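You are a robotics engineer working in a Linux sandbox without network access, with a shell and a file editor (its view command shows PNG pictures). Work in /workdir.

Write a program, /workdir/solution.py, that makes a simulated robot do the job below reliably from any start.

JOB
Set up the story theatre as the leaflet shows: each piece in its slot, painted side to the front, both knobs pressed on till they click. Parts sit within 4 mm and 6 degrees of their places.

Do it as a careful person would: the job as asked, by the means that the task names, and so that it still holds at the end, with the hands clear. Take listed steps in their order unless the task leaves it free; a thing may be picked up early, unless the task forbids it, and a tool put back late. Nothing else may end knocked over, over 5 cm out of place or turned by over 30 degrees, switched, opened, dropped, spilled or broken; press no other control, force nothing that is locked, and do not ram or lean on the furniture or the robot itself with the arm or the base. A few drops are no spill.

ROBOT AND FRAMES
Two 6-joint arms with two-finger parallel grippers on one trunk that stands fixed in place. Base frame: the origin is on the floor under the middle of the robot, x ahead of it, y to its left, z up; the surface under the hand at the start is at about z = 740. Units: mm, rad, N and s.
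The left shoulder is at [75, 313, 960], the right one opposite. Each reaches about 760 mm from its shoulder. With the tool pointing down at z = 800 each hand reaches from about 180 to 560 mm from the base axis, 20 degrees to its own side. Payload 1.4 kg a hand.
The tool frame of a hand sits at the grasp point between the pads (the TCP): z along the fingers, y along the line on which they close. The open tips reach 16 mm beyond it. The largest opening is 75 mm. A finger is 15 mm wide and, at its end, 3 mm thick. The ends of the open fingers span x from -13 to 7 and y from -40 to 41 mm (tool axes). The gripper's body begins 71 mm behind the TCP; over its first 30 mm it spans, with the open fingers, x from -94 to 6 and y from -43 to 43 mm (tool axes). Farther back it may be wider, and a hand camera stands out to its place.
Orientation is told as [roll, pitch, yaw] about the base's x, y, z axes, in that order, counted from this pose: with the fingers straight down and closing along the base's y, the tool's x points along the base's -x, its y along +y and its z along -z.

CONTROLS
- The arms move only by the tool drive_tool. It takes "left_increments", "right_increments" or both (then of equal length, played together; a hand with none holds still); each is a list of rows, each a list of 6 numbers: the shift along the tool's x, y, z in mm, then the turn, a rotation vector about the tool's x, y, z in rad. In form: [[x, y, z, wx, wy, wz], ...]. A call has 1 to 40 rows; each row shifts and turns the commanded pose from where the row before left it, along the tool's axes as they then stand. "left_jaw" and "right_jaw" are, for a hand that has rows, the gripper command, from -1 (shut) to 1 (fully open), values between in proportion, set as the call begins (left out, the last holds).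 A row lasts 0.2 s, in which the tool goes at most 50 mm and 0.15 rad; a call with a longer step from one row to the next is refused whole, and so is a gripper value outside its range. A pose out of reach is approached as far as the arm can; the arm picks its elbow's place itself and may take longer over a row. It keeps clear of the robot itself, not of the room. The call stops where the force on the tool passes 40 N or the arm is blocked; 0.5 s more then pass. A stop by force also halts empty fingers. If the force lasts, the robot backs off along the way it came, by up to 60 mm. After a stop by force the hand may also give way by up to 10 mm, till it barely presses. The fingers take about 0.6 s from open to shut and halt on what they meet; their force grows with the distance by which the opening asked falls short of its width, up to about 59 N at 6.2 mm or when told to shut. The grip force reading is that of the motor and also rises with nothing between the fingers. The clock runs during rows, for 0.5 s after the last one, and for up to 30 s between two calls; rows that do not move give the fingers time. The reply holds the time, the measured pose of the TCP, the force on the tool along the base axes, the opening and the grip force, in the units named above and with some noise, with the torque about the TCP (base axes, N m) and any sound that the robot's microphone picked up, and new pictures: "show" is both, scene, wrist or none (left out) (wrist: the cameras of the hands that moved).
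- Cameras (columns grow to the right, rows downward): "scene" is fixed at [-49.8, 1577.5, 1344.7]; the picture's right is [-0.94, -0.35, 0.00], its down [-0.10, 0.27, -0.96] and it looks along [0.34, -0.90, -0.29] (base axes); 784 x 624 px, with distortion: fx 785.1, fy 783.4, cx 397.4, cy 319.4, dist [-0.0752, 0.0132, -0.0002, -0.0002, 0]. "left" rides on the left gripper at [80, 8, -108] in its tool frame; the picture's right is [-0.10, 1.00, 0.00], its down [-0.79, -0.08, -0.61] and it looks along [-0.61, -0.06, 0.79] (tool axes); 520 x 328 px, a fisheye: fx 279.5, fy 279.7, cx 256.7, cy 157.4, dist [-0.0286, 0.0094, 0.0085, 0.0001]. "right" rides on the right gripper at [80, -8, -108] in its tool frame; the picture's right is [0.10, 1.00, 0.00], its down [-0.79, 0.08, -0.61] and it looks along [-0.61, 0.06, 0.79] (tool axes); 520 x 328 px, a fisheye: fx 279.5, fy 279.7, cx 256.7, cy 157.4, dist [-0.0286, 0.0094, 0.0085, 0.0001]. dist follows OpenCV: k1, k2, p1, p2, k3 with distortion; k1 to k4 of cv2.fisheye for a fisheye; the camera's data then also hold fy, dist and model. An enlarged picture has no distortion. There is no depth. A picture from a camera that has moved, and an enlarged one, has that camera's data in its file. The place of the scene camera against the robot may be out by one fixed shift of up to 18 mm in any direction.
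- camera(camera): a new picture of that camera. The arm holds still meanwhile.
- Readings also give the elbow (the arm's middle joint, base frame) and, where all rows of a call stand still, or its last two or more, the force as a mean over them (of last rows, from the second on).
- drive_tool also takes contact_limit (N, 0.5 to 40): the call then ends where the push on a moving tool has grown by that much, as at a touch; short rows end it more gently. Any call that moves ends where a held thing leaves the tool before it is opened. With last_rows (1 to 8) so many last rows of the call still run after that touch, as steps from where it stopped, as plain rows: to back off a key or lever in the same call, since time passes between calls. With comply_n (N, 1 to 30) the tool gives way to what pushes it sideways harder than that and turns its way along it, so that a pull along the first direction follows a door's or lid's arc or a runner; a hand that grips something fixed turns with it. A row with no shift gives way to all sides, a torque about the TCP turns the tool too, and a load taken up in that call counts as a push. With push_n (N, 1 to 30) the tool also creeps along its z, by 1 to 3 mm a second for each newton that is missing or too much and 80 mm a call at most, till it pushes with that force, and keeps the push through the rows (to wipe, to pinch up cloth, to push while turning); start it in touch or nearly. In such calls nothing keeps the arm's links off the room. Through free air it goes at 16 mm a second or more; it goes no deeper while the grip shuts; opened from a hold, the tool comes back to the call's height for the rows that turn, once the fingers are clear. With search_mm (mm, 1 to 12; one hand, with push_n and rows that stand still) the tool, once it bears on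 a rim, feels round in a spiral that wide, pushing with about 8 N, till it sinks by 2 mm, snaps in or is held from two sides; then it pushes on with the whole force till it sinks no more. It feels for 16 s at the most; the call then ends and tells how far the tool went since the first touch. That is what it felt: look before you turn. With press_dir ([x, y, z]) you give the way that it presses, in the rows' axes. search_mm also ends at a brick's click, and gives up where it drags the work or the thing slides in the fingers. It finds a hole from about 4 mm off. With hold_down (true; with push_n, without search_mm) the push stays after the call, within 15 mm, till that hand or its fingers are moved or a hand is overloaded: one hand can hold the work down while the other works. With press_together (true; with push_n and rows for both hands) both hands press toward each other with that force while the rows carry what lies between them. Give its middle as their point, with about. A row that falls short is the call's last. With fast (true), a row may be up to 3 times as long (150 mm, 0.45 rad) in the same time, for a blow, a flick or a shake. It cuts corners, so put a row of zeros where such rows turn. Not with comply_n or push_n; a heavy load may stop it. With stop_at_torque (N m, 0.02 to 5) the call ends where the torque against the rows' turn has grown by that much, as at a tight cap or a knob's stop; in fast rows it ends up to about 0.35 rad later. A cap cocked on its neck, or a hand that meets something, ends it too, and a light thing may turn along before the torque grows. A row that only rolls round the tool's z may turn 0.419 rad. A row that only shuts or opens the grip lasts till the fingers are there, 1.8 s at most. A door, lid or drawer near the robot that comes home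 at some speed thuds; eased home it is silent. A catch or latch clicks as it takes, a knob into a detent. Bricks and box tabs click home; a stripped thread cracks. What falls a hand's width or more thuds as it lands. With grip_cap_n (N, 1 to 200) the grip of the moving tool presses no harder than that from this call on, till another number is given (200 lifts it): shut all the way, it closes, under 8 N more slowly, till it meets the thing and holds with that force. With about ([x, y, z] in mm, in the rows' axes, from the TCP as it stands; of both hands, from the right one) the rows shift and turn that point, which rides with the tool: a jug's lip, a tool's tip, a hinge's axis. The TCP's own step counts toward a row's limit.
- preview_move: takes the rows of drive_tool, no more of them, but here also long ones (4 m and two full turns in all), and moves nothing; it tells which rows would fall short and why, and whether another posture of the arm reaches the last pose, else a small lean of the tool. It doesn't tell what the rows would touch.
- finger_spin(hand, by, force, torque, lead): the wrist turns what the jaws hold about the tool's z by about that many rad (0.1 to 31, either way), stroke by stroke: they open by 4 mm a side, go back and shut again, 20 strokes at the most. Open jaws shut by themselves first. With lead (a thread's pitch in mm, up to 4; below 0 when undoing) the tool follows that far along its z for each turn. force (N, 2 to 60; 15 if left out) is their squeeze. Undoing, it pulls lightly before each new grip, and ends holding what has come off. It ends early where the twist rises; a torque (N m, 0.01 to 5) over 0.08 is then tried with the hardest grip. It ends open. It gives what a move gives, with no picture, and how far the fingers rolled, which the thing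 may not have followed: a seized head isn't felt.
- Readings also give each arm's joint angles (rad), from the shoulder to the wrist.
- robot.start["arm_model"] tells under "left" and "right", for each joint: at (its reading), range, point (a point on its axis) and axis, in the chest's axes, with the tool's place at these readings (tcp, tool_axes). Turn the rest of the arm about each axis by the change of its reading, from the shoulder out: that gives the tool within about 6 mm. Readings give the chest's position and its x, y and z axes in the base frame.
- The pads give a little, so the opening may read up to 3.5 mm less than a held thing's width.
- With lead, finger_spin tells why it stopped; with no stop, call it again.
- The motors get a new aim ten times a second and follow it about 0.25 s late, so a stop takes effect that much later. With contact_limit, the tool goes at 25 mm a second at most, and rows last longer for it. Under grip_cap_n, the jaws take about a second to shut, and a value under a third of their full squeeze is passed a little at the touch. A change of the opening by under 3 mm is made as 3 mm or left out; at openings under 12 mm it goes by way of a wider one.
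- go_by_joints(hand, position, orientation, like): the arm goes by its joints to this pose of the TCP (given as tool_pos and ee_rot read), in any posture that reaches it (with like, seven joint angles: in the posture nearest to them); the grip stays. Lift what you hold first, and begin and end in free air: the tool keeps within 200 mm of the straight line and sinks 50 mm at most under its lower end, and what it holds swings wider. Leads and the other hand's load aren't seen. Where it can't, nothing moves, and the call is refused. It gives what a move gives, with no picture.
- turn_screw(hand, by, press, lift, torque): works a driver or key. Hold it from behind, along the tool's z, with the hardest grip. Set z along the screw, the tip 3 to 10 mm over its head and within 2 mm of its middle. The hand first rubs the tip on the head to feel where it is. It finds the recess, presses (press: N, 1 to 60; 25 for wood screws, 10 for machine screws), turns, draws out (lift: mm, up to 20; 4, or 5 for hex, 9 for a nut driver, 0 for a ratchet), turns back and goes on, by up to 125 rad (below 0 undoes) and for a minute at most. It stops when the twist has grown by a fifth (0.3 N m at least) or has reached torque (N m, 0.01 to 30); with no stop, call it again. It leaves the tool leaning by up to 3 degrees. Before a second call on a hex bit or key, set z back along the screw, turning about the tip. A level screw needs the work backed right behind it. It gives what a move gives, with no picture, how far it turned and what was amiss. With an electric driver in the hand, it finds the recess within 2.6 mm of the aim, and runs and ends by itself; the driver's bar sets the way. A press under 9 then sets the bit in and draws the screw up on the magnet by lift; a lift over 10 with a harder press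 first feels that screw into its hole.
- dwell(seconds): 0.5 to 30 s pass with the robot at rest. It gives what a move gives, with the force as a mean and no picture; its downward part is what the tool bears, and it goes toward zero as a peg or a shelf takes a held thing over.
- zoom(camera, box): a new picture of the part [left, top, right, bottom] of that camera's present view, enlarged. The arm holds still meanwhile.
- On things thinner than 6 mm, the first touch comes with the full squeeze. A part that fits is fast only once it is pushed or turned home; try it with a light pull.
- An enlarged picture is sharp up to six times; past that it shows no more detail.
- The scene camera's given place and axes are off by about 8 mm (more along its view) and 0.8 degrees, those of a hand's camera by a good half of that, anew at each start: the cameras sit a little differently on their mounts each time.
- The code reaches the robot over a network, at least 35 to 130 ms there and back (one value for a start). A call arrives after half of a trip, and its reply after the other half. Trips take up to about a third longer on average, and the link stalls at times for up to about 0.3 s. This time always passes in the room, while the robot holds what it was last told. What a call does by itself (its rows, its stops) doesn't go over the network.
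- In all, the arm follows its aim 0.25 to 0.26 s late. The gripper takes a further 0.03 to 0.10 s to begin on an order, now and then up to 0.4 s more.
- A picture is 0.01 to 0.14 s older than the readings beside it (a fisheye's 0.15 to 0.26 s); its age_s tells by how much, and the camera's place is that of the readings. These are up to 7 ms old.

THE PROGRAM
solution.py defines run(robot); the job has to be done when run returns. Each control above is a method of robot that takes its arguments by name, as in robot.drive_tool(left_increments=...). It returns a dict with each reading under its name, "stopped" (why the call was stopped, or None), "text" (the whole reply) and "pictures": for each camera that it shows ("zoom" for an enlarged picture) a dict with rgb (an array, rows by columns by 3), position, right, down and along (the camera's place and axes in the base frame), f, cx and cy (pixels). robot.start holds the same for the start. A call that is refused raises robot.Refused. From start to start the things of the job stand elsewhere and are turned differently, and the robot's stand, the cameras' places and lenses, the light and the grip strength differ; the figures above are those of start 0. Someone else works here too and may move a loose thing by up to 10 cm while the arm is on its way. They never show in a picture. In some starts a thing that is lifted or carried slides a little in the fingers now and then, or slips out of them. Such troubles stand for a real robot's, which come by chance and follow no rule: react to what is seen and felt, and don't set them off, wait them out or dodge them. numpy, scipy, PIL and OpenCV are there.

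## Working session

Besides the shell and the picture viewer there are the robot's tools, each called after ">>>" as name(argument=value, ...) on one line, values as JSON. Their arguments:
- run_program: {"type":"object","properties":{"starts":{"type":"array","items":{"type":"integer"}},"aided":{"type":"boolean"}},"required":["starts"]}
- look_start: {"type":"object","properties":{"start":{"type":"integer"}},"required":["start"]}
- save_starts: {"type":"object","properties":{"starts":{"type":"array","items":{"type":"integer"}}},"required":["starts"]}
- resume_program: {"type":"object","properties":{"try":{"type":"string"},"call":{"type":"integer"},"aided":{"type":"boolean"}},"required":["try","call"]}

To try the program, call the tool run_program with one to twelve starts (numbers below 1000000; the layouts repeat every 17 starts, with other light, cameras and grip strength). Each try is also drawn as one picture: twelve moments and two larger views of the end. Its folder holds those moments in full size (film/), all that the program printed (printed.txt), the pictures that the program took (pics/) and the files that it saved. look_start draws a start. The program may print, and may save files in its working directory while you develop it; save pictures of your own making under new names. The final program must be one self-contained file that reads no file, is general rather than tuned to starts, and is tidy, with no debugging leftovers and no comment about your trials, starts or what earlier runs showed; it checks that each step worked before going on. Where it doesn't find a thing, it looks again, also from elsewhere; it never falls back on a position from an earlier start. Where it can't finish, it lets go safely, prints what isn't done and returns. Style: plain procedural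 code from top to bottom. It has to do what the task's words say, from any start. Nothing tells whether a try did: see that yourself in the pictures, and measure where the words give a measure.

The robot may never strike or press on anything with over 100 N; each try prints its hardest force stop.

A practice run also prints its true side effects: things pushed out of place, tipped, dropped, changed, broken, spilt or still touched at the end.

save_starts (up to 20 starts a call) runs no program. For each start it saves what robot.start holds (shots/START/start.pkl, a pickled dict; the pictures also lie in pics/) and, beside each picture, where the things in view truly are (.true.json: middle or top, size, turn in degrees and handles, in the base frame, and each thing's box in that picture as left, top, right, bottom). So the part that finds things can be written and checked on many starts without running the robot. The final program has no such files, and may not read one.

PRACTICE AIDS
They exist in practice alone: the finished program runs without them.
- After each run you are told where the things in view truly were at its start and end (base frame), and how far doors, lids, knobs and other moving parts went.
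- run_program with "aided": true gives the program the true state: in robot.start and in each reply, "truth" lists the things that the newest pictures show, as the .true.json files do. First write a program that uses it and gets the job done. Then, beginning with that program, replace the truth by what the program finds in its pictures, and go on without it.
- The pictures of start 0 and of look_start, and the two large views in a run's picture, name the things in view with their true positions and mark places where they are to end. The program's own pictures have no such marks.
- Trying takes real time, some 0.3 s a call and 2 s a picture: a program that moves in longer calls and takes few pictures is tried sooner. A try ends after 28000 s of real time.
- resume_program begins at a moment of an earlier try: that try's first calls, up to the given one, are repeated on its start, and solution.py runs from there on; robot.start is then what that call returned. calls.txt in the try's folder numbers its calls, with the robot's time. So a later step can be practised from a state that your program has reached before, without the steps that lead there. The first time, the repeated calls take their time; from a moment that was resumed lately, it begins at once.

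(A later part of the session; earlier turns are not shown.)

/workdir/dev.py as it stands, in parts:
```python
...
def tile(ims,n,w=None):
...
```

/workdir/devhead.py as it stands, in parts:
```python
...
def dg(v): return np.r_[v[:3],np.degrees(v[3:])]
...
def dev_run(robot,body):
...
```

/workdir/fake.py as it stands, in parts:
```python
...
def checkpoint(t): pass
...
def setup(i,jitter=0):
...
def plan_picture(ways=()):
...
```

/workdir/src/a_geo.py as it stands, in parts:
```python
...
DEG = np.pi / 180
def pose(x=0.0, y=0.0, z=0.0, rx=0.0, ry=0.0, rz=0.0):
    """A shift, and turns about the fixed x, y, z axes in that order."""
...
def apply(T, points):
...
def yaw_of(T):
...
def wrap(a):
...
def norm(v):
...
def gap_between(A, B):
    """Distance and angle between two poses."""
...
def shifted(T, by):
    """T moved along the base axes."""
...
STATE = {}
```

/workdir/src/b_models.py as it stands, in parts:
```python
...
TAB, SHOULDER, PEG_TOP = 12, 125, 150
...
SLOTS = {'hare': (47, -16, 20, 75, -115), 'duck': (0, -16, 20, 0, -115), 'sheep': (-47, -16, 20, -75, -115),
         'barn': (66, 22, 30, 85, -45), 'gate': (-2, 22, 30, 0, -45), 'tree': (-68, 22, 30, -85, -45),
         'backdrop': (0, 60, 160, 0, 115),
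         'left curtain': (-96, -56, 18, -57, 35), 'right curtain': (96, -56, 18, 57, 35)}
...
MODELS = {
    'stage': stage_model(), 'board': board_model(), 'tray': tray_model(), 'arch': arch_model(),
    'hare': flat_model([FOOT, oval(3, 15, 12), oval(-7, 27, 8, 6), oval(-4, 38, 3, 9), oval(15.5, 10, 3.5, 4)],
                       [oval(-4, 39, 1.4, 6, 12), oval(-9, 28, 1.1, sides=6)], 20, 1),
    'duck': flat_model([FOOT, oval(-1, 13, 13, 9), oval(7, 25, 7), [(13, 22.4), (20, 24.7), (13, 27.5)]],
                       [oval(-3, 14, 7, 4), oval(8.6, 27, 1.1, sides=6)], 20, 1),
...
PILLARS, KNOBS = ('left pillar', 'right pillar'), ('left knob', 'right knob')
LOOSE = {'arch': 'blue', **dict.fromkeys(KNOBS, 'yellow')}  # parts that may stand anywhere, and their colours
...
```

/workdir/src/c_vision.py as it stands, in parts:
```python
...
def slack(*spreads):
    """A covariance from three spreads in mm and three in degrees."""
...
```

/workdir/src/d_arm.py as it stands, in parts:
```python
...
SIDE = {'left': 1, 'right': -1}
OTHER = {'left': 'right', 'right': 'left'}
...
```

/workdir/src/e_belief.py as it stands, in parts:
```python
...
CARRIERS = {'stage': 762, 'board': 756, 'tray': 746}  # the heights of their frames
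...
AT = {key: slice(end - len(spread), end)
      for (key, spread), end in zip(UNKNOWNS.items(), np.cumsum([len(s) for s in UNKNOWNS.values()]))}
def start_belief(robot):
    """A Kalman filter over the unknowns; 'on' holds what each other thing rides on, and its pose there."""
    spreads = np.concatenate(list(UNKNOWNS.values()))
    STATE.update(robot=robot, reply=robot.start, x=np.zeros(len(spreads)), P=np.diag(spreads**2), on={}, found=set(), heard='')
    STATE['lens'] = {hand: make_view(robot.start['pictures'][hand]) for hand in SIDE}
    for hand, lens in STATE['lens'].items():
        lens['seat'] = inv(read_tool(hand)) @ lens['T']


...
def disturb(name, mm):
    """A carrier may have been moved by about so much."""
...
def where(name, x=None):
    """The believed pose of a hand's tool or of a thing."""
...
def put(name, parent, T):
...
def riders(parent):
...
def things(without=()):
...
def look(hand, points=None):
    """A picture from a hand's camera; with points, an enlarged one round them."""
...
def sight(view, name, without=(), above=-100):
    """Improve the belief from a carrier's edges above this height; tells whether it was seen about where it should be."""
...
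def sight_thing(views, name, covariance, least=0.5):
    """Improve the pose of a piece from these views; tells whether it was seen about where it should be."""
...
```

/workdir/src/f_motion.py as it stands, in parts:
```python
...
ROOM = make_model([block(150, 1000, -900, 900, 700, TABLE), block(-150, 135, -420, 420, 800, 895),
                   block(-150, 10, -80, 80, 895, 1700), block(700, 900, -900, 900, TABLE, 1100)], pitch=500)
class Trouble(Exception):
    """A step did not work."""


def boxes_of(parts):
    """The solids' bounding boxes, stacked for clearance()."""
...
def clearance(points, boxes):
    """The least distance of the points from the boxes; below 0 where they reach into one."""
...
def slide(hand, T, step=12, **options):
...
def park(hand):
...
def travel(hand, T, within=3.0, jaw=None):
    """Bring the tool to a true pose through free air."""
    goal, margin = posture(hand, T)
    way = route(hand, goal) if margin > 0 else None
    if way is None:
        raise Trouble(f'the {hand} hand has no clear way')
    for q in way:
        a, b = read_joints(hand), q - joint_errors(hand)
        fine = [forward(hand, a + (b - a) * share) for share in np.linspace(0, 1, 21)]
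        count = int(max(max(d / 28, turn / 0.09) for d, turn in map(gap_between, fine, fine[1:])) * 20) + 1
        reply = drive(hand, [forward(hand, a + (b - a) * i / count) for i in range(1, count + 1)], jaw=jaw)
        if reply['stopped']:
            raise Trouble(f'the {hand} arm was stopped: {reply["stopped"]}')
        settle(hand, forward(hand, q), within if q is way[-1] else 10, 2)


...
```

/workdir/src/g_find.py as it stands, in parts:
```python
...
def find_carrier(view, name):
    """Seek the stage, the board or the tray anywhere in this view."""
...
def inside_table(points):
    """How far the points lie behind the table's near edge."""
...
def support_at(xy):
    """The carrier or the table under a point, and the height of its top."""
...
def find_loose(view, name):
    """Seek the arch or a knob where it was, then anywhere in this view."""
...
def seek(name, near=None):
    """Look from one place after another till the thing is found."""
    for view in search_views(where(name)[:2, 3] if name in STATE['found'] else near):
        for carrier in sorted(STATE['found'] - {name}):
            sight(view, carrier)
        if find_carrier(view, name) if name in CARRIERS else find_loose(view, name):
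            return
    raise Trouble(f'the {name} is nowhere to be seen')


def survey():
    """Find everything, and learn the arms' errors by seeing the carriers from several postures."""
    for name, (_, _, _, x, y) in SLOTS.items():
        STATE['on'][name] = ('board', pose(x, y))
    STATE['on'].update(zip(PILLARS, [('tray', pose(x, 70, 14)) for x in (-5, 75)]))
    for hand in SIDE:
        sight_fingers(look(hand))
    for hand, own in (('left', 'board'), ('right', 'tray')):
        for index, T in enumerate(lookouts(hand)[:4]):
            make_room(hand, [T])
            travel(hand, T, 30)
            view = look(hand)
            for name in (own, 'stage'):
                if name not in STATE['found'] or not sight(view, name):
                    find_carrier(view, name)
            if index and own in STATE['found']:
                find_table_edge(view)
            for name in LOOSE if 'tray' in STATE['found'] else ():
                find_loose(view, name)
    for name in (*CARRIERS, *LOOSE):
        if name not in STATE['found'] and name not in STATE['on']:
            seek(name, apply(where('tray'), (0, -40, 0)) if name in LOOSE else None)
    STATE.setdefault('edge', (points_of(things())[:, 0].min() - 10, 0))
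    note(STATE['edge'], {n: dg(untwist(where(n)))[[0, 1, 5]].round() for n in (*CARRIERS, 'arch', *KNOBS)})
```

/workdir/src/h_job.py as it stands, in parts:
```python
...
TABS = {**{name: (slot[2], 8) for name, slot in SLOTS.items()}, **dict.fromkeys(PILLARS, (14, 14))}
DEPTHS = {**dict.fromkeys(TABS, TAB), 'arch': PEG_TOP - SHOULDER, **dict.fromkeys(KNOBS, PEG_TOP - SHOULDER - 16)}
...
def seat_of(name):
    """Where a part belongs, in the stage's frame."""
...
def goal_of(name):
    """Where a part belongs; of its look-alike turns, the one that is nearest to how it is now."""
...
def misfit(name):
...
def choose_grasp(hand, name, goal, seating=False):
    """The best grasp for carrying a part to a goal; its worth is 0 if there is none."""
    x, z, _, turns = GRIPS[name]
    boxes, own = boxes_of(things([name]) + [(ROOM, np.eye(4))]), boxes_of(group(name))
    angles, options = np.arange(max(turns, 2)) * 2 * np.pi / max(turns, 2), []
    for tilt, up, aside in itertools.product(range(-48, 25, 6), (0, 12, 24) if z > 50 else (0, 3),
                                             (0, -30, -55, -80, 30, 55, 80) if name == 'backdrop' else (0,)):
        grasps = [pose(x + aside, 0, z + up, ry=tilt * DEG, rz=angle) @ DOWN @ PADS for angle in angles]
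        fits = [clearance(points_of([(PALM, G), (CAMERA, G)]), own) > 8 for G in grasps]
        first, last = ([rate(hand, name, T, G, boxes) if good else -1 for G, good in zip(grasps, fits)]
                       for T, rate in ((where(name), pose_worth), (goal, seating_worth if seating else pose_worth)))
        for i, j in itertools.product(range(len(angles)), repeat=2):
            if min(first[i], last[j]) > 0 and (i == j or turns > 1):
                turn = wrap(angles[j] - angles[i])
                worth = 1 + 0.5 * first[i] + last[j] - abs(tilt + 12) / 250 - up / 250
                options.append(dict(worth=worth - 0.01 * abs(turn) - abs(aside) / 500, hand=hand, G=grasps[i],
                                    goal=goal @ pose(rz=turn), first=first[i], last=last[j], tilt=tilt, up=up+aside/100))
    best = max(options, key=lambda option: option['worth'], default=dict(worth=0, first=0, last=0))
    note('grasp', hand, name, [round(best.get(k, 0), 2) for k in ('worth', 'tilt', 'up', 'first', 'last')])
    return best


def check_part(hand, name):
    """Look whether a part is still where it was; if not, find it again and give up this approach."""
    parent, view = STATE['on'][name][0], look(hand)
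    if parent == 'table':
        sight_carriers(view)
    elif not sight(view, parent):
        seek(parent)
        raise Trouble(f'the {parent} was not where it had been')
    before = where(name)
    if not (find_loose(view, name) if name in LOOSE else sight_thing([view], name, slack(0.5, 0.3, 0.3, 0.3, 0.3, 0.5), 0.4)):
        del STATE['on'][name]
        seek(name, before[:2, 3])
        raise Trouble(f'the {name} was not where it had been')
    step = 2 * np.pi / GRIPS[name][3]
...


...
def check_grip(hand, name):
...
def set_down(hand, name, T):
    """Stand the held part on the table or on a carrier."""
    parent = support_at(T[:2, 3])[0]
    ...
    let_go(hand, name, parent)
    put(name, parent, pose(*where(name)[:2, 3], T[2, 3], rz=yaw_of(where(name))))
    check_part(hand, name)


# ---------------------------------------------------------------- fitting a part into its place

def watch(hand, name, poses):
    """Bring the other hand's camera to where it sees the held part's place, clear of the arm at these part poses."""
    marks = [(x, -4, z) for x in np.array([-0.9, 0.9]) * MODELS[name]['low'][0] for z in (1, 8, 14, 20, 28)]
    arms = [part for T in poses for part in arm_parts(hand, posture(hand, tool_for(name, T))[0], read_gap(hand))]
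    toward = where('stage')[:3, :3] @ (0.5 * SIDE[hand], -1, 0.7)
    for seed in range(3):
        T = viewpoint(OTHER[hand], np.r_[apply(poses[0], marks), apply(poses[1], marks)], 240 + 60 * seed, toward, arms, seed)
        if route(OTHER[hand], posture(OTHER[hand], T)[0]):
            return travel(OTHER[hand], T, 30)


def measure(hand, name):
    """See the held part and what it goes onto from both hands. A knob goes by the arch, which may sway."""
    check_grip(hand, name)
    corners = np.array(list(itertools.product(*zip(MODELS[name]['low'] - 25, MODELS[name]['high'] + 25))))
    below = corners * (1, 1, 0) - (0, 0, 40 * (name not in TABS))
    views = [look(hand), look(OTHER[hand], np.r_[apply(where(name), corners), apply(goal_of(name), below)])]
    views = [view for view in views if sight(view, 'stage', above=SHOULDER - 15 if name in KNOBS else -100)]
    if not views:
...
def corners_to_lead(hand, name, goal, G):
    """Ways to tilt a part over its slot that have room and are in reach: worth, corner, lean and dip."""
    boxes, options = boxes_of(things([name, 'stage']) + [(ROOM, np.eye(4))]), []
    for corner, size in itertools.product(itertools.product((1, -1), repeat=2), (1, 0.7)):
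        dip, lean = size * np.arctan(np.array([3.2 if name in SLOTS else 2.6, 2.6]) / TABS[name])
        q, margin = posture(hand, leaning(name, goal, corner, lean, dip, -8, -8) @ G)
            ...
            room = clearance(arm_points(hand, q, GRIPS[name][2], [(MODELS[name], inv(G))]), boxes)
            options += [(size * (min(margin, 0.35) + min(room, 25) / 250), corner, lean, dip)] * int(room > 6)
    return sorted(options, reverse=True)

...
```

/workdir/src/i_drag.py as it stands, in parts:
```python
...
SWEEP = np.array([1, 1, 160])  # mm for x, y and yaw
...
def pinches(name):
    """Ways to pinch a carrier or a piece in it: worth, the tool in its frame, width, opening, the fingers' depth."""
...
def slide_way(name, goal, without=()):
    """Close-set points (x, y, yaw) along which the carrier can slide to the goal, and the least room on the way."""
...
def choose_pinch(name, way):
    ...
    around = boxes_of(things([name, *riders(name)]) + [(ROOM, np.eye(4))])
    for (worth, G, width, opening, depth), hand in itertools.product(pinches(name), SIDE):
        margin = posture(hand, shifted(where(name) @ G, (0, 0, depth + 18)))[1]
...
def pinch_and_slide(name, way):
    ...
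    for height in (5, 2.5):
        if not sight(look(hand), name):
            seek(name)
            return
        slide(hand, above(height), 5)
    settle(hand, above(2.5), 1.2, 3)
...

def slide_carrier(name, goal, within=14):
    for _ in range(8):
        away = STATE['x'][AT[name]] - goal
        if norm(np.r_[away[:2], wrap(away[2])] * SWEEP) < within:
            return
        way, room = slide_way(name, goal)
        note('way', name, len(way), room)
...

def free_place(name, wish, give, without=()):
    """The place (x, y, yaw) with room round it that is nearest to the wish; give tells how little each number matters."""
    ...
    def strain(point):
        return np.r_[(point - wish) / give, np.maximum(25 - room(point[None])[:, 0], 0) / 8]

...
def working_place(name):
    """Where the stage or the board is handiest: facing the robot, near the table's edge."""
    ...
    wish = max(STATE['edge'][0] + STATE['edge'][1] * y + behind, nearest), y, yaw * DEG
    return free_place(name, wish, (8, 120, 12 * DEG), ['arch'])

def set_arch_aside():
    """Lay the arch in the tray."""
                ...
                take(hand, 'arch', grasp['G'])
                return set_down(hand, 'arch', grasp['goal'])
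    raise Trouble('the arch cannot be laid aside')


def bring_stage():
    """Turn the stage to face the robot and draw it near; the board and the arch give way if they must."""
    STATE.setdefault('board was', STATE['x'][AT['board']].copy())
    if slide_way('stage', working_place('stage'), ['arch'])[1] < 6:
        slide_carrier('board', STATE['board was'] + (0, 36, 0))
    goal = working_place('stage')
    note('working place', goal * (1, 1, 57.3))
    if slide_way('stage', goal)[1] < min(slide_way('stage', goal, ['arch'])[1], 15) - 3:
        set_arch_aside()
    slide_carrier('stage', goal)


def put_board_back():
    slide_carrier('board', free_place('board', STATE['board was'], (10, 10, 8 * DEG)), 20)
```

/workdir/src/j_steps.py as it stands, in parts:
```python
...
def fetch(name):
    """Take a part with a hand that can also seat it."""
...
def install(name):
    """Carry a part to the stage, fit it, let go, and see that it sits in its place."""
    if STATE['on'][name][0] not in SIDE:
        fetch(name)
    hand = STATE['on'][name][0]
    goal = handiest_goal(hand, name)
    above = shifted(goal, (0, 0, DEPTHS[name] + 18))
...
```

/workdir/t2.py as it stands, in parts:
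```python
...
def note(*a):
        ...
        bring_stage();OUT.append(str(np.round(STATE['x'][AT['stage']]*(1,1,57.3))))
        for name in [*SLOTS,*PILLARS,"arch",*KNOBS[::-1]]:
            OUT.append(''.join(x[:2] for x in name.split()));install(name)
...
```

```bash
cd /workdir && python - <<'EOF'
s=open('src/f_motion.py').read()
s=s.replace('''    """A step did not work."""
''','''    """A step did not work: what went wrong, and then any carriers that have to be sought again."""
''')
s=s.replace('''raise Trouble(f'the {hand} arm was stopped: {reply["stopped"]}')''','''raise Trouble(f'the {hand} arm was stopped on its way', *sorted(STATE['found']))''')
open('src/f_motion.py','w').write(s)

s=open('src/e_belief.py').read()
s=s.replace("on={}, found=set(), heard='')","on={}, found=set(),\n                 heard='', troubles=0)")
open('src/e_belief.py','w').write(s)

s=open('src/g_find.py').read()
s=s.replace("if find_carrier(view, name) if name in CARRIERS else find_loose(view, name):","if (name in STATE['found'] and sight(view, name) or find_carrier(view, name)) if name in CARRIERS else find_loose(view, name):")
open('src/g_find.py','w').write(s)

s=open('src/h_job.py').read()
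s=s.replace('''    for tilt, up, aside in itertools.product(range(-48, 25, 6), (0, 12, 24) if z > 50 else (0, 3),
''','''    ups, random = (0, 12, 24) if z > 50 else (0, 3), np.random.default_rng(STATE['troubles'])
    for tilt, up, aside in itertools.product(range(-48, 25, 6), ups,
''')
s=s.replace('''abs(tilt + 12) / 250 - up / 250
''','''abs(tilt + 12) / 250 - 0.1 * up / ups[-1]
                worth += 0.04 * STATE['troubles'] * random.random()
''')
s=s.replace('''        seek(parent)
        raise Trouble(f'the {parent} was not where it had been')''','''        raise Trouble(f'the {parent} is not where it had been', parent)''')
s=s.replace('''    boxes, options = boxes_of(things([name, 'stage']) + [(ROOM, np.eye(4))]), []
    for corner''','''    boxes, options = boxes_of(things([name, 'stage']) + [(ROOM, np.eye(4))]), []
    homeward = np.clip((STATE['stage place'][:2] - where('stage')[:2, 3]) @ goal[:2, :2], -10, 10)
    for corner''')
s=s.replace('''            options += [(size * (min(margin, 0.35) + min(room, 25) / 250), corner, lean, dip)] * int(room > 6)
''','''            worth = size * (min(margin, 0.35) + min(room, 25) / 250 + homeward @ corner / 1000)
            options += [(worth, corner, lean, dip)] * int(room > 6)
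''')
s=s.replace("[3.2 if name in SLOTS else 2.6, 2.6]) / TABS[name])","[2.6 if name in PILLARS else 7 if name == 'backdrop' else 3.2, 2.6]) / TABS[name])")
s=s.replace('''    put(name, parent, pose(*where(name)[:2, 3], T[2, 3], rz=yaw_of(where(name))))
    check_part(hand, name)
''','''    put(name, parent, pose(*where(name)[:2, 3], T[2, 3], rz=yaw_of(where(name))))


def free_spots(name):
    """Poses in which a part can stand on the tray, the board or the table, the roomiest and nearest first."""
    points, spots = MODELS[name]['points'], []
    supports = {'table': [], **{other: [(dict(solids=MODELS[other]['solids'][:-1]), where(other))] for other in ('tray',)}}
    for parent, fittings in supports.items():
        boxes = boxes_of(things([name, parent]) + fittings)
        for x, y, yaw in itertools.product(range(200, 601, 20), range(-560, 561, 20), np.arange(6) * np.pi / 6):
            under, height = support_at((x, y))
            if under == parent:
                T = pose(x, y, height - points[:, 2].min(), rz=yaw + yaw_of(where(parent)))
                if inside_table(apply(T, points)).min() > 15:
                    room = clearance(apply(T, points), boxes)
                    spots += [(min(room, 30) + 30 * (parent == 'tray') - gap_between(T, where(name))[0] / 50, T)] * int(room > 8)
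    return [T for _, T in sorted(spots, key=lambda spot: -spot[0])]
''')
open('src/h_job.py','w').write(s)

s=open('src/i_drag.py').read()
a=s.index('def bring_stage')
s=s[:a]+'''def bring_stage():
    """Turn the stage to face the robot and draw it near; the board and the arch give way if they must."""
    STATE.setdefault('board was', STATE['x'][AT['board']].copy())
    for _ in range(2):
        if slide_way('stage', working_place('stage'), ['arch'])[1] < 12:
            slide_carrier('board', STATE['x'][AT['board']] + (0, 40, 0), 20)
    goal = STATE['stage place'] = working_place('stage')
    note('working place', goal * (1, 1, 57.3))
    if slide_way('stage', goal)[1] < min(slide_way('stage', goal, ['arch'])[1], 15) - 3:
        set_arch_aside()
    slide_carrier('stage', goal)


def keep_stage_in_place():
    """Slide the stage back if it has crept far, or so near the table's edge that a push on a pillar would tip it."""
    sockets = np.array([(where('stage') @ seat_of(pillar))[:2, 3] for pillar in PILLARS])
    if inside_table(sockets).min() < 12 or distance_from('stage', STATE['stage place']) > 35:
        slide_carrier('stage', STATE['stage place'])


def put_board_back():
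    slide_carrier('board', free_place('board', STATE['board was'], (10, 10, 8 * DEG), 12), 20)
'''
s=s.replace('''def slide_carrier(name, goal, within=14):
    for _ in range(8):
        away = STATE['x'][AT[name]] - goal
        if norm(np.r_[away[:2], wrap(away[2])] * SWEEP) < within:
            return
''','''def distance_from(name, goal):
    away = STATE['x'][AT[name]] - goal
    return norm(np.r_[away[:2], wrap(away[2])] * SWEEP)


def slide_carrier(name, goal, within=14):
    for _ in range(8):
        if distance_from(name, goal) < within:
            return
''')
s=s.replace("def free_place(name, wish, give, without=()):","def free_place(name, wish, give, spare, without=()):").replace("np.maximum(25 - room(point[None])[:, 0], 0) / 8]","np.maximum(spare - room(point[None])[:, 0], 0) / 8]")
s=s.replace("free_place(name, wish, (8, 120, 12 * DEG), ['arch'])","free_place(name, wish, (8, 120, 4 * DEG), 22, ['arch'])")
s=s.replace('''    for (worth, G, width, opening, depth), hand in itertools.product(pinches(name), SIDE):''','''    for (worth, G, width, opening, depth), hand in itertools.product(pinches(name), [h for h in SIDE if not riders(h)]):''')
s=s.replace('''        if not sight(look(hand), name):
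            seek(name)
            return
''','''        if not sight(look(hand), name):
            raise Trouble(f'the {name} is not where it had been', name)
''')
s=s.replace('''    if not sight(look(hand), name):
        seek(name)
    note('now\'''','''    view = look(hand)
    if not sight(view, name):
        seek(name)
    for other in sorted(STATE['found'] - {name}):
        disturb(other, 2)
        sight(view, other)
    note('now\'''')
s=s.replace("return set_down(hand, 'arch', grasp['goal'])","set_down(hand, 'arch', grasp['goal'])\n                return check_part(hand, 'arch')")
open('src/i_drag.py','w').write(s)

s=open('src/j_steps.py').read()
a=s.index("    view = look(hand)\n    sight(view, 'stage', [name])")
s=s[:a]+'''    views = [look(hand), look(OTHER[hand], surroundings(name))]
    views = [view for view in views if sight(view, 'stage', [name], SHOULDER - 15 if name in KNOBS else -100)]
    seen = sight_thing(views, name, slack(1.5, 1.5, 2, 1, 1, 1), 0.45)
    note('placed', name, dg(misfit(name)))
    if not seen or norm(misfit(name)[:3]) > 3:
        raise Trouble(f'the {name} does not sit in its place')
    put(name, 'stage', goal_of(name))
    checkpoint('done ' + name)


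def recover(lost):
    """After trouble: lift what a hand holds clear of its place, and seek the carriers that were lost from sight."""
    for hand in SIDE:
        for name in riders(hand):
            check_grip(hand, name)
            if norm(misfit(name)[:2]) < 30 and misfit(name)[2] < DEPTHS[name] + 12:
                slide(hand, shifted(where(hand), (0, 0, DEPTHS[name] + 18 - misfit(name)[2])), 4)
    for name in lost:
        disturb(name, 5)
        seek(name)


def attempt(step, *arguments):
    """Do a step, and try it again after trouble."""
    lost = ()
    for STATE['troubles'] in range(6):
        try:
            recover(lost)
            return step(*arguments)
        except Trouble as trouble:
            note('TROUBLE', trouble)
            problem, *lost = trouble.args
            if 'slipped' in problem:
                break
    raise Trouble(problem)
'''
s=s.replace('''    if STATE['on'][name][0] not in SIDE:
        fetch(name)''','''    if STATE['on'][name][0] not in SIDE:
        if name not in LOOSE and name != PILLARS[1] and not STATE['troubles']:
            keep_stage_in_place()
        fetch(name)''')
open('src/j_steps.py','w').write(s)

s=open('src/h_job.py').read()
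s=s.replace('''def measure(hand, name):''','''def surroundings(name):
    """Points round a part and its place, for an enlarged picture."""
    corners = np.array(list(itertools.product(*zip(MODELS[name]['low'] - 25, MODELS[name]['high'] + 25))))
    return np.r_[apply(where(name), corners), apply(goal_of(name), corners * (1, 1, 0) - (0, 0, 40 * (name not in TABS)))]


def measure(hand, name):''')
a=s.index("    corners = np.array(list(itertools.product(*zip(MODELS[name]['low'] - 25, MODELS[name]['high'] + 25))))\n    below"); b=s.index("    views = [view for view in views if sight(view, 'stage', above")
s=s[:a]+"    views = [look(hand), look(OTHER[hand], surroundings(name))]\n"+s[b:]
open('src/h_job.py','w').write(s)
EOF
cat > tmp_run.py <<'EOF'


def body(robot):
    start_belief(robot)
    attempt(survey)
    attempt(bring_stage)
    for name in SLOTS:
        attempt(install, name)
    attempt(put_board_back)
    for name in (*PILLARS, 'arch', *KNOBS):
        attempt(install, name)
    for hand in SIDE:
        park(hand)


def run(robot):
    dev_run(robot, body)
EOF
sed -i 's/\*KNOBS\[::-1\]/*KNOBS/' t2.py; sh b.sh; time sh par.sh t2.py | cut -c1-420
```

```text
0 r-12/45 stage25 P(l,58,24/24) [368.  -0. -90.] ha l-12/44 r-48/42 18 du l-6/44 18 sh l12/44 18 ba l-12/39 r-48/44 18 ga l-18/44 18 tr l-6/40 board25 P(l,62,13/13) l-6/40 18 ba l-24/20 13 lecu l-12/44 18 ricu l-12/44 18 board18 P(l,62,13/13) [-0.  0.  0.] lepi r-24/41 11 ripi r-24/41 11 ar r-12/45 lekn r-24/41 rikn r-12/39 | 311 133 625 18
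1 stage22 P(l,30,27/27) [330. -87. -90.] ha l-12/42 r-12/44 18 du l-12/44 r-18/43 18 sh l-12/44 r-36/44 18 ba l-24/39 r-12/43 18 ga l-18/43 r-24/43 18 tr l-18/44 18 ba l-42/44 r-48/43 18 lecu l-12/44 18 ricu l-24/44 r-30/44 18 [0. 0. 0.] lepi r-12/41 11 ripi r-12/41 11 ar r-12/45 lekn r-12/39 rikn r-12/39 | 287 121 606 18
2 r-12/45 stage22 P(l,58,22/22) [330.  35. -90.] ha l-12/44 18 du l-12/44 18 sh l-12/44 18 ba l-12/44 18 ga l-18/44 18 tr l-12/44 18 ba board22 P(l,62,14/14) l-24/37 18 lecu l-6/44 18 ricu l-12/44 18 board11 P(l,62,13/13) [-1.  0. -1.] lepi r-30/41 11 ripi r-18/41 11 ar l-48/45 r-12/45 lekn r-24/41 rikn r-12/39 | 308 133 610 18
3 stage22 P(r,30,26/26) [330.  28. -90.] ha l-6/44 r-42/42 18 du board22 P(l,8,9/9) l-12/44 18 sh l0/44 18 ba l-12/44 r-42/44 18 ga l-18/44 18 tr l-6/43 18 ba l-24/37 18 lecu l-12/44 18 ricu l-12/44 18 board22 P(l,62,9/9) [ 0.  0. -0.] lepi r-30/41 11 ripi r-12/41 11 ar l-48/45 r-12/45 lekn l-36/40 r-24/41 rikn r-12/39 | 300 129 607 20
4 r-12/45 stage16 P(r,30,28/28) [368. -64. -90.] ha l-18/44 r-48/42 18 du l-12/44 18 sh l-12/44 18 ba l-24/39 18 ga l-24/43 18 tr l-12/40 18 ba board22 P(l,62,17/17) l-30/20 13 lecu l-12/44 18 ricu l-24/44 18 board4 P(l,62,16/16) [-15.  -0. -16.] lepi r-24/41 11 ripi r-24/41 11 ar r-12/45 lekn r-12/36 rikn r-12/39 | 308 133 619 18
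5 stage38 P(r,30,41/41) [337.  -0. -90.] ha l-12/44 r-42/42 18 du l-12/44 18 sh l6/44 18 ba l-18/44 r-48/44 18 ga l-18/44 18 tr l-12/44 18 ba l0/10 board29 P(l,62,8/8) l-18/26 13 lecu l-12/44 18 ricu l-12/44 18 board29 P(l,62,8/8) [-0.  0. -0.] lepi r-24/41 11 ripi r-18/41 11 ar r-12/45 lekn r-18/38 rikn r-12/39 | 301 129 605 20
6 stage21 P(l,30,36/36) [330. -22. -90.] ha l-12/44 r-30/43 18 du l-12/44 18 sh l-6/44 18 ba l-12/39 r-42/44 18 ga l-18/44 18 tr l-12/44 18 ba board22 P(l,62,12/12) l-24/31 13 lecu l-12/44 18 ricu l-12/44 18 board22 P(l,62,12/12) [ 0.  0. -0.] lepi r-18/41 11 ripi r-12/41 11 ar r-12/45 lekn r-18/38 rikn r-12/39 | 298 129 596 20
7 stage14 P(r,30,35/35) [330.  46. -90.] ha l-12/44 r-48/42 18 du l-12/44 18 sh l-6/44 18 ba l-12/44 18 ga l-18/44 18 tr l-6/43 18 ba l-12/25 board22 P(l,62,8/8) l-24/38 18 lecu l-6/44 18 ricu l-12/44 18 board22 P(l,62,8/8) [-0. -0. -0.] lepi r-30/41 11 ripi r-12/41 11 ar l-48/45 r-12/45 lekn l-42/39 r-30/40 rikn l-48/39 r-12/39 | 296 129 583 20
8 board25 P(l,8,6/6) r-12/45 stage23 P(r,30,33/33) [383.  -0. -90.] ha l-12/44 r-42/42 18 du l-12/44 18 sh l12/44 18 ba l-12/39 r-48/44 18 ga l-18/44 18 tr l-6/40 18 ba board25 P(l,62,14/14) l-30/28 13 lecu l-12/44 18 ricu l-12/44 18 board3 P(l,62,15/15) [-2. 14.  2.] lepi r-24/41 11 ripi r-18/41 11 ar r-12/45 lekn r-24/41 rikn r-12/39 | 318 137 634 19
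9 r-12/45 stage22 P(r,52,35/35) [341.  50. -90.] ha l-12/44 18 du l-6/44 board22 P(l,8,13/13) l-12/44 18 sh l12/44 18 ba l-12/44 r-42/44 18 ga l-18/44 18 tr l-12/44 l-12/44 18 ba l-18/29 13 lecu l-6/44 18 ricu l-12/44 18 board22 P(l,62,13/13) [-0.  0. -0.] lepi r-30/39 11 ripi r-18/41 11 ar l-48/45 r-12/44 lekn l-36/40 r-30/40 rikn r-12/39 | 313 133 632 21
10 stage21 P(l,30,37/37) [330.  83. -90.] ha l12/44 board22 P(l,8,11/11) l-12/44 r-42/42 18 du l-6/44 18 sh l12/44 18 ba l-12/44 r-48/39 18 ga l-18/44 18 tr l-6/44 l-6/44 18 ba l-12/28 13 lecu l6/44 18 ricu l-12/44 18 board22 P(l,62,11/11) [-0.  0.  0.] lepi r-42/41 11 ripi r-12/41 11 ar l-36/45 r-18/45 lekn l-24/41 r-36/40 rikn l-48/39 r-12/39 | 299 129 601 20
11 board25 P(l,8,6/6) board25 P(l,8,6/6) stage18 P(l,30,31/31) [408. 122. -90.] ha l-12/44 18 du l-6/44 18 sh l12/42 18 ba l-12/39 18 ga l-18/39 18 tr l-6/33 18 ba board22 P(l,62,15/15) l6/10 13 lecu l0/44 18 ricu l-12/44 18 board-12 P(l,62,18/18) [-8. 28. -6.] lepi r-48/21 11 SHORT(np.float64(-0.06), array([1.04, 1.31, 0.24, 1.  , 0.31, 0.44]), ['insert_tab', 'shift_aim', 'press']) SHORT(-0.11, array([1.05, 1.32, 0.
12 stage19 P(r,30,50/50) [413. -40. -90.] ha l-18/44 r-42/42 18 du l-12/44 18 sh l-12/44 18 ba l-30/39 18 ga l-18/38 18 tr l-12/40 18 ba board22 P(l,62,15/15) l18/16 13 lecu l-12/44 18 ricu l-24/44 18 board3 P(l,62,15/15) [-8.  0. -6.] lepi r-30/41 11 ripi r-36/41 11 ar r-12/44 lekn r-18/33 rikn r-12/39 | 299 129 612 17
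13 stage21 P(l,30,37/37) [330. -54. -90.] ha l-12/44 r-18/44 18 du l-12/44 r-36/41 18 sh l-12/44 r-48/44 18 ba l-18/39 r-24/44 18 ga l-18/44 18 tr l-12/41 18 ba l-30/43 r-48/43 board22 P(l,62,9/9) l-30/43 18 lecu l-12/44 18 ricu l-18/44 18 board22 P(l,62,9/9) [0. 0. 0.] lepi r-12/41 11 ripi r-12/41 11 ar r-12/45 lekn r-12/39 rikn r-12/39 | 302 129 627 24
14 stage14 P(l,30,26/26) [330.   6. -90.] ha l-12/44 r-36/42 18 du l-6/44 18 sh l12/44 18 ba l-18/44 r-42/44 18 ga l-18/44 18 tr l-12/44 board23 P(l,62,11/11) l-12/44 18 ba l-24/35 18 lecu l-12/44 18 ricu l-12/44 18 board23 P(l,62,11/11) [0. 0. 0.] lepi r-24/41 11 ripi r-12/41 11 ar r-12/45 lekn r-18/38 rikn r-12/39 | 301 129 604 19
15 stage19 P(l,30,54/54) [378.   7. -90.] ha l-12/44 18 du l-6/44 18 sh l6/44 board26 P(l,8,15/15) l-6/44 18 ba l-12/39 r-36/44 18 ga l-18/44 18 tr l-6/40 18 ba l-30/31 13 lecu l-12/44 18 ricu l-12/44 18 board26 P(l,62,15/15) [-0.  0.  0.] lepi r-24/41 11 ripi r-18/41 11 ar r-12/45 lekn r-24/41 rikn r-12/39 | 302 129 624 19
16 stage14 P(l,30,52/52) [338.  67. -90.] ha l-12/44 18 du l-6/44 18 sh l12/44 18 ba l-12/44 18 ga l-18/44 18 tr l-6/42 board22 P(l,62,12/12) l12/40 18 ba l-18/31 13 lecu l0/44 18 ricu l-12/44 18 board22 P(l,62,12/12) [-0.  0. -0.] lepi r-36/41 11 ripi r-24/41 11 ar l-48/45 r-18/45 lekn l-42/39 r-30/38 rikn r-12/39 | 302 129 610 20
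real	2m50.205s
user	5m31.119s
sys	0m0.137s
```

```bash
cd /workdir && sed -i 's/for n in (\*CARRIERS,.arch.))-28,0)/for n in (*CARRIERS,"arch"))-35,0)/' fake.py && cat > t9.py <<'EOF'
exec(open('fake.py').read())
ims=[]
for i in (11,10,16,4):
    setup(i);a=plan_picture();bring_stage();b=plan_picture()
    ims+=[np.minimum(b,a//2+127)]
cv2.imwrite('v/a.png',tile(ims,2,650))
EOF
python t9.py
```

```text
(no output)
```

View /workdir/v/a.png

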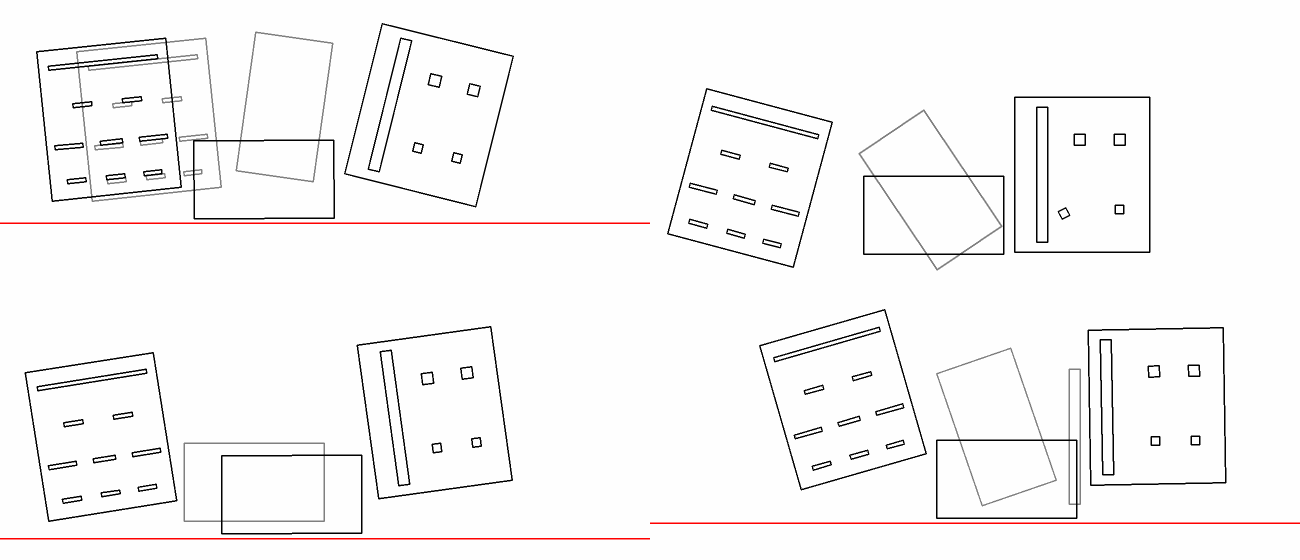

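```bash
cd /workdir && wc -l src/*.py devhead.py tmp_run.py && cat tmp_run.py && cat devhead.py && cat src/a_geo.py
```

```text
   83 src/a_geo.py
  218 src/b_models.py
  199 src/c_vision.py
   83 src/d_arm.py
  180 src/e_belief.py
  174 src/f_motion.py
  229 src/g_find.py
  360 src/h_job.py
  208 src/i_drag.py
   81 src/j_steps.py
   41 devhead.py
   17 tmp_run.py
 1873 total


def body(robot):
    start_belief(robot)
    attempt(survey)
    attempt(bring_stage)
    for name in SLOTS:
        attempt(install, name)
    attempt(put_board_back)
    for name in (*PILLARS, 'arch', *KNOBS):
        attempt(install, name)
    for hand in SIDE:
        park(hand)


def run(robot):
    dev_run(robot, body)


import glob, pickle, time, copy, traceback
np.set_printoptions(precision=2,suppress=True,linewidth=200)
import io
LOG=io.StringIO();np.set_printoptions(legacy='1.25');FAKE=[0];REC=[];SAVE=[0]
def dg(v): return np.r_[v[:3],np.degrees(v[3:])]
def de(A,B): return dg(untwist(inv(A)@B))
def overlay(view,parts,scale=2):
    im=cv2.resize(view['rgb'][:,:,::-1],None,fx=scale,fy=scale,interpolation=cv2.INTER_CUBIC)
    for u in (pixels(view,seen_edges(view,parts,np.eye(4),[],3000)[:,:3])+.5)*scale-.5:
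        cv2.circle(im,(int(round(u[0])),int(round(u[1]))),0,(255,0,255),-1)
    return im
def note(*a):
    print(f'[{len(REC)}]',*[np.round(x,2) if isinstance(x,float) else (x['hand'][0]+('z' if 'model' not in x else '')) if isinstance(x,dict) and 'hand' in x else x for x in a],file=LOG)
class Recorder:
    def __init__(s,r): s.r=r;s.start=r.start;s.Refused=r.Refused
    def __getattr__(s,n):
        def f(**k):
            r=getattr(s.r,n)(**k)
            for l in r.get('text','').split('\n'):
                if l and not l.startswith(('left_','right_','chest','time','left joints','right joints')) and n not in('camera','zoom'): note('   TEXT',l[:260])
            REC.append((n,k,{a:(b if a!='pictures' else {c:{x:y for x,y in p.items() if x!='rgb'} for c,p in b.items()}) for a,b in r.items()}))
            return r
        return f
def dev_run(robot,body):
    t=time.time()
    try: body(Recorder(robot))
    except Exception: note(traceback.format_exc());print(traceback.format_exc()[-300:])
    open('log.txt','w').write(LOG.getvalue())
    print('calls',len(REC),'sim',STATE['reply']['time'],'real',round(time.time()-t),'cpu',round(time.process_time()))
    if not FAKE[0]: pickle.dump((robot.start,REC),open('rec.pkl','wb'))
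def checkpoint(tag):
    note('checkpoint',tag)
    if not FAKE[0]: pickle.dump({k:v for k,v in STATE.items() if k not in('robot',)},open(f'state_{len(REC)}.pkl','wb'))
def forces(h,r=None):
    r=r or STATE['reply'];return np.array(r.get(h+'_mean force',r[h+'_ft_force']))
def resume(robot,d,n):
    STATE.update(pickle.load(open(glob.glob(f'/workdir/runs/{d}*/state_{n}.pkl')[0],'rb')));STATE['robot']=robot
    if 'left_tool_pos' in robot.start: STATE['reply']=robot.start
    call('dwell',seconds=.5)
import itertools
import math

import cv2
import numpy as np
from scipy.optimize import least_squares
from scipy.sparse.csgraph import dijkstra
from scipy.spatial.transform import Rotation
from scipy.stats import theilslopes

# ---------------------------------------------------------------- poses (4 x 4, mm)

DEG = np.pi / 180


def pose(x=0.0, y=0.0, z=0.0, rx=0.0, ry=0.0, rz=0.0):
    """A shift, and turns about the fixed x, y, z axes in that order."""
    a, b, c, d, e, f = math.cos(rx), math.sin(rx), math.cos(ry), math.sin(ry), math.cos(rz), math.sin(rz)
    return np.array([[e * c, e * d * b - f * a, e * d * a + f * b, x],
                     [f * c, f * d * b + e * a, f * d * a - e * b, y],
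                     [-d, c * b, c * a, z],
                     [0, 0, 0, 1.0]])


def twist(v):
    """The pose of a shift v[:3] and a rotation vector v[3:]."""
    T = np.eye(4)
    T[:3, :3] = cv2.Rodrigues(np.array(v[3:], float))[0]
    T[:3, 3] = v[:3]
    return T


def untwist(T):
    return np.r_[T[:3, 3], Rotation.from_matrix(T[:3, :3]).as_rotvec()]


def inv(T):
    out = np.eye(4)
    out[:3, :3] = T[:3, :3].T
    out[:3, 3] = -T[:3, :3].T @ T[:3, 3]
    return out


def adjoint(T):
    """Turns a small twist of the frame T into one of the frame that T is given in."""
    R = T[:3, :3]
    return np.block([[R, np.cross(T[:3, 3], R.T).T], [np.zeros((3, 3)), R]])


def apply(T, points):
    return np.asarray(points, float) @ T[:3, :3].T + T[:3, 3]


def yaw_of(T):
    return np.arctan2(T[1, 0], T[0, 0])


def wrap(a):
    return (a + np.pi) % (2 * np.pi) - np.pi


def norm(v):
    return np.linalg.norm(v, axis=-1)


def gap_between(A, B):
    """Distance and angle between two poses."""
    d = untwist(inv(A) @ B)
    return norm(d[:3]), norm(d[3:])


def shifted(T, by):
    """T moved along the base axes."""
    out = T.copy()
    out[:3, 3] += by
    return out


def blend(A, B, share):
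    return A @ twist(untwist(inv(A) @ B) * share)


STATE = {}
```

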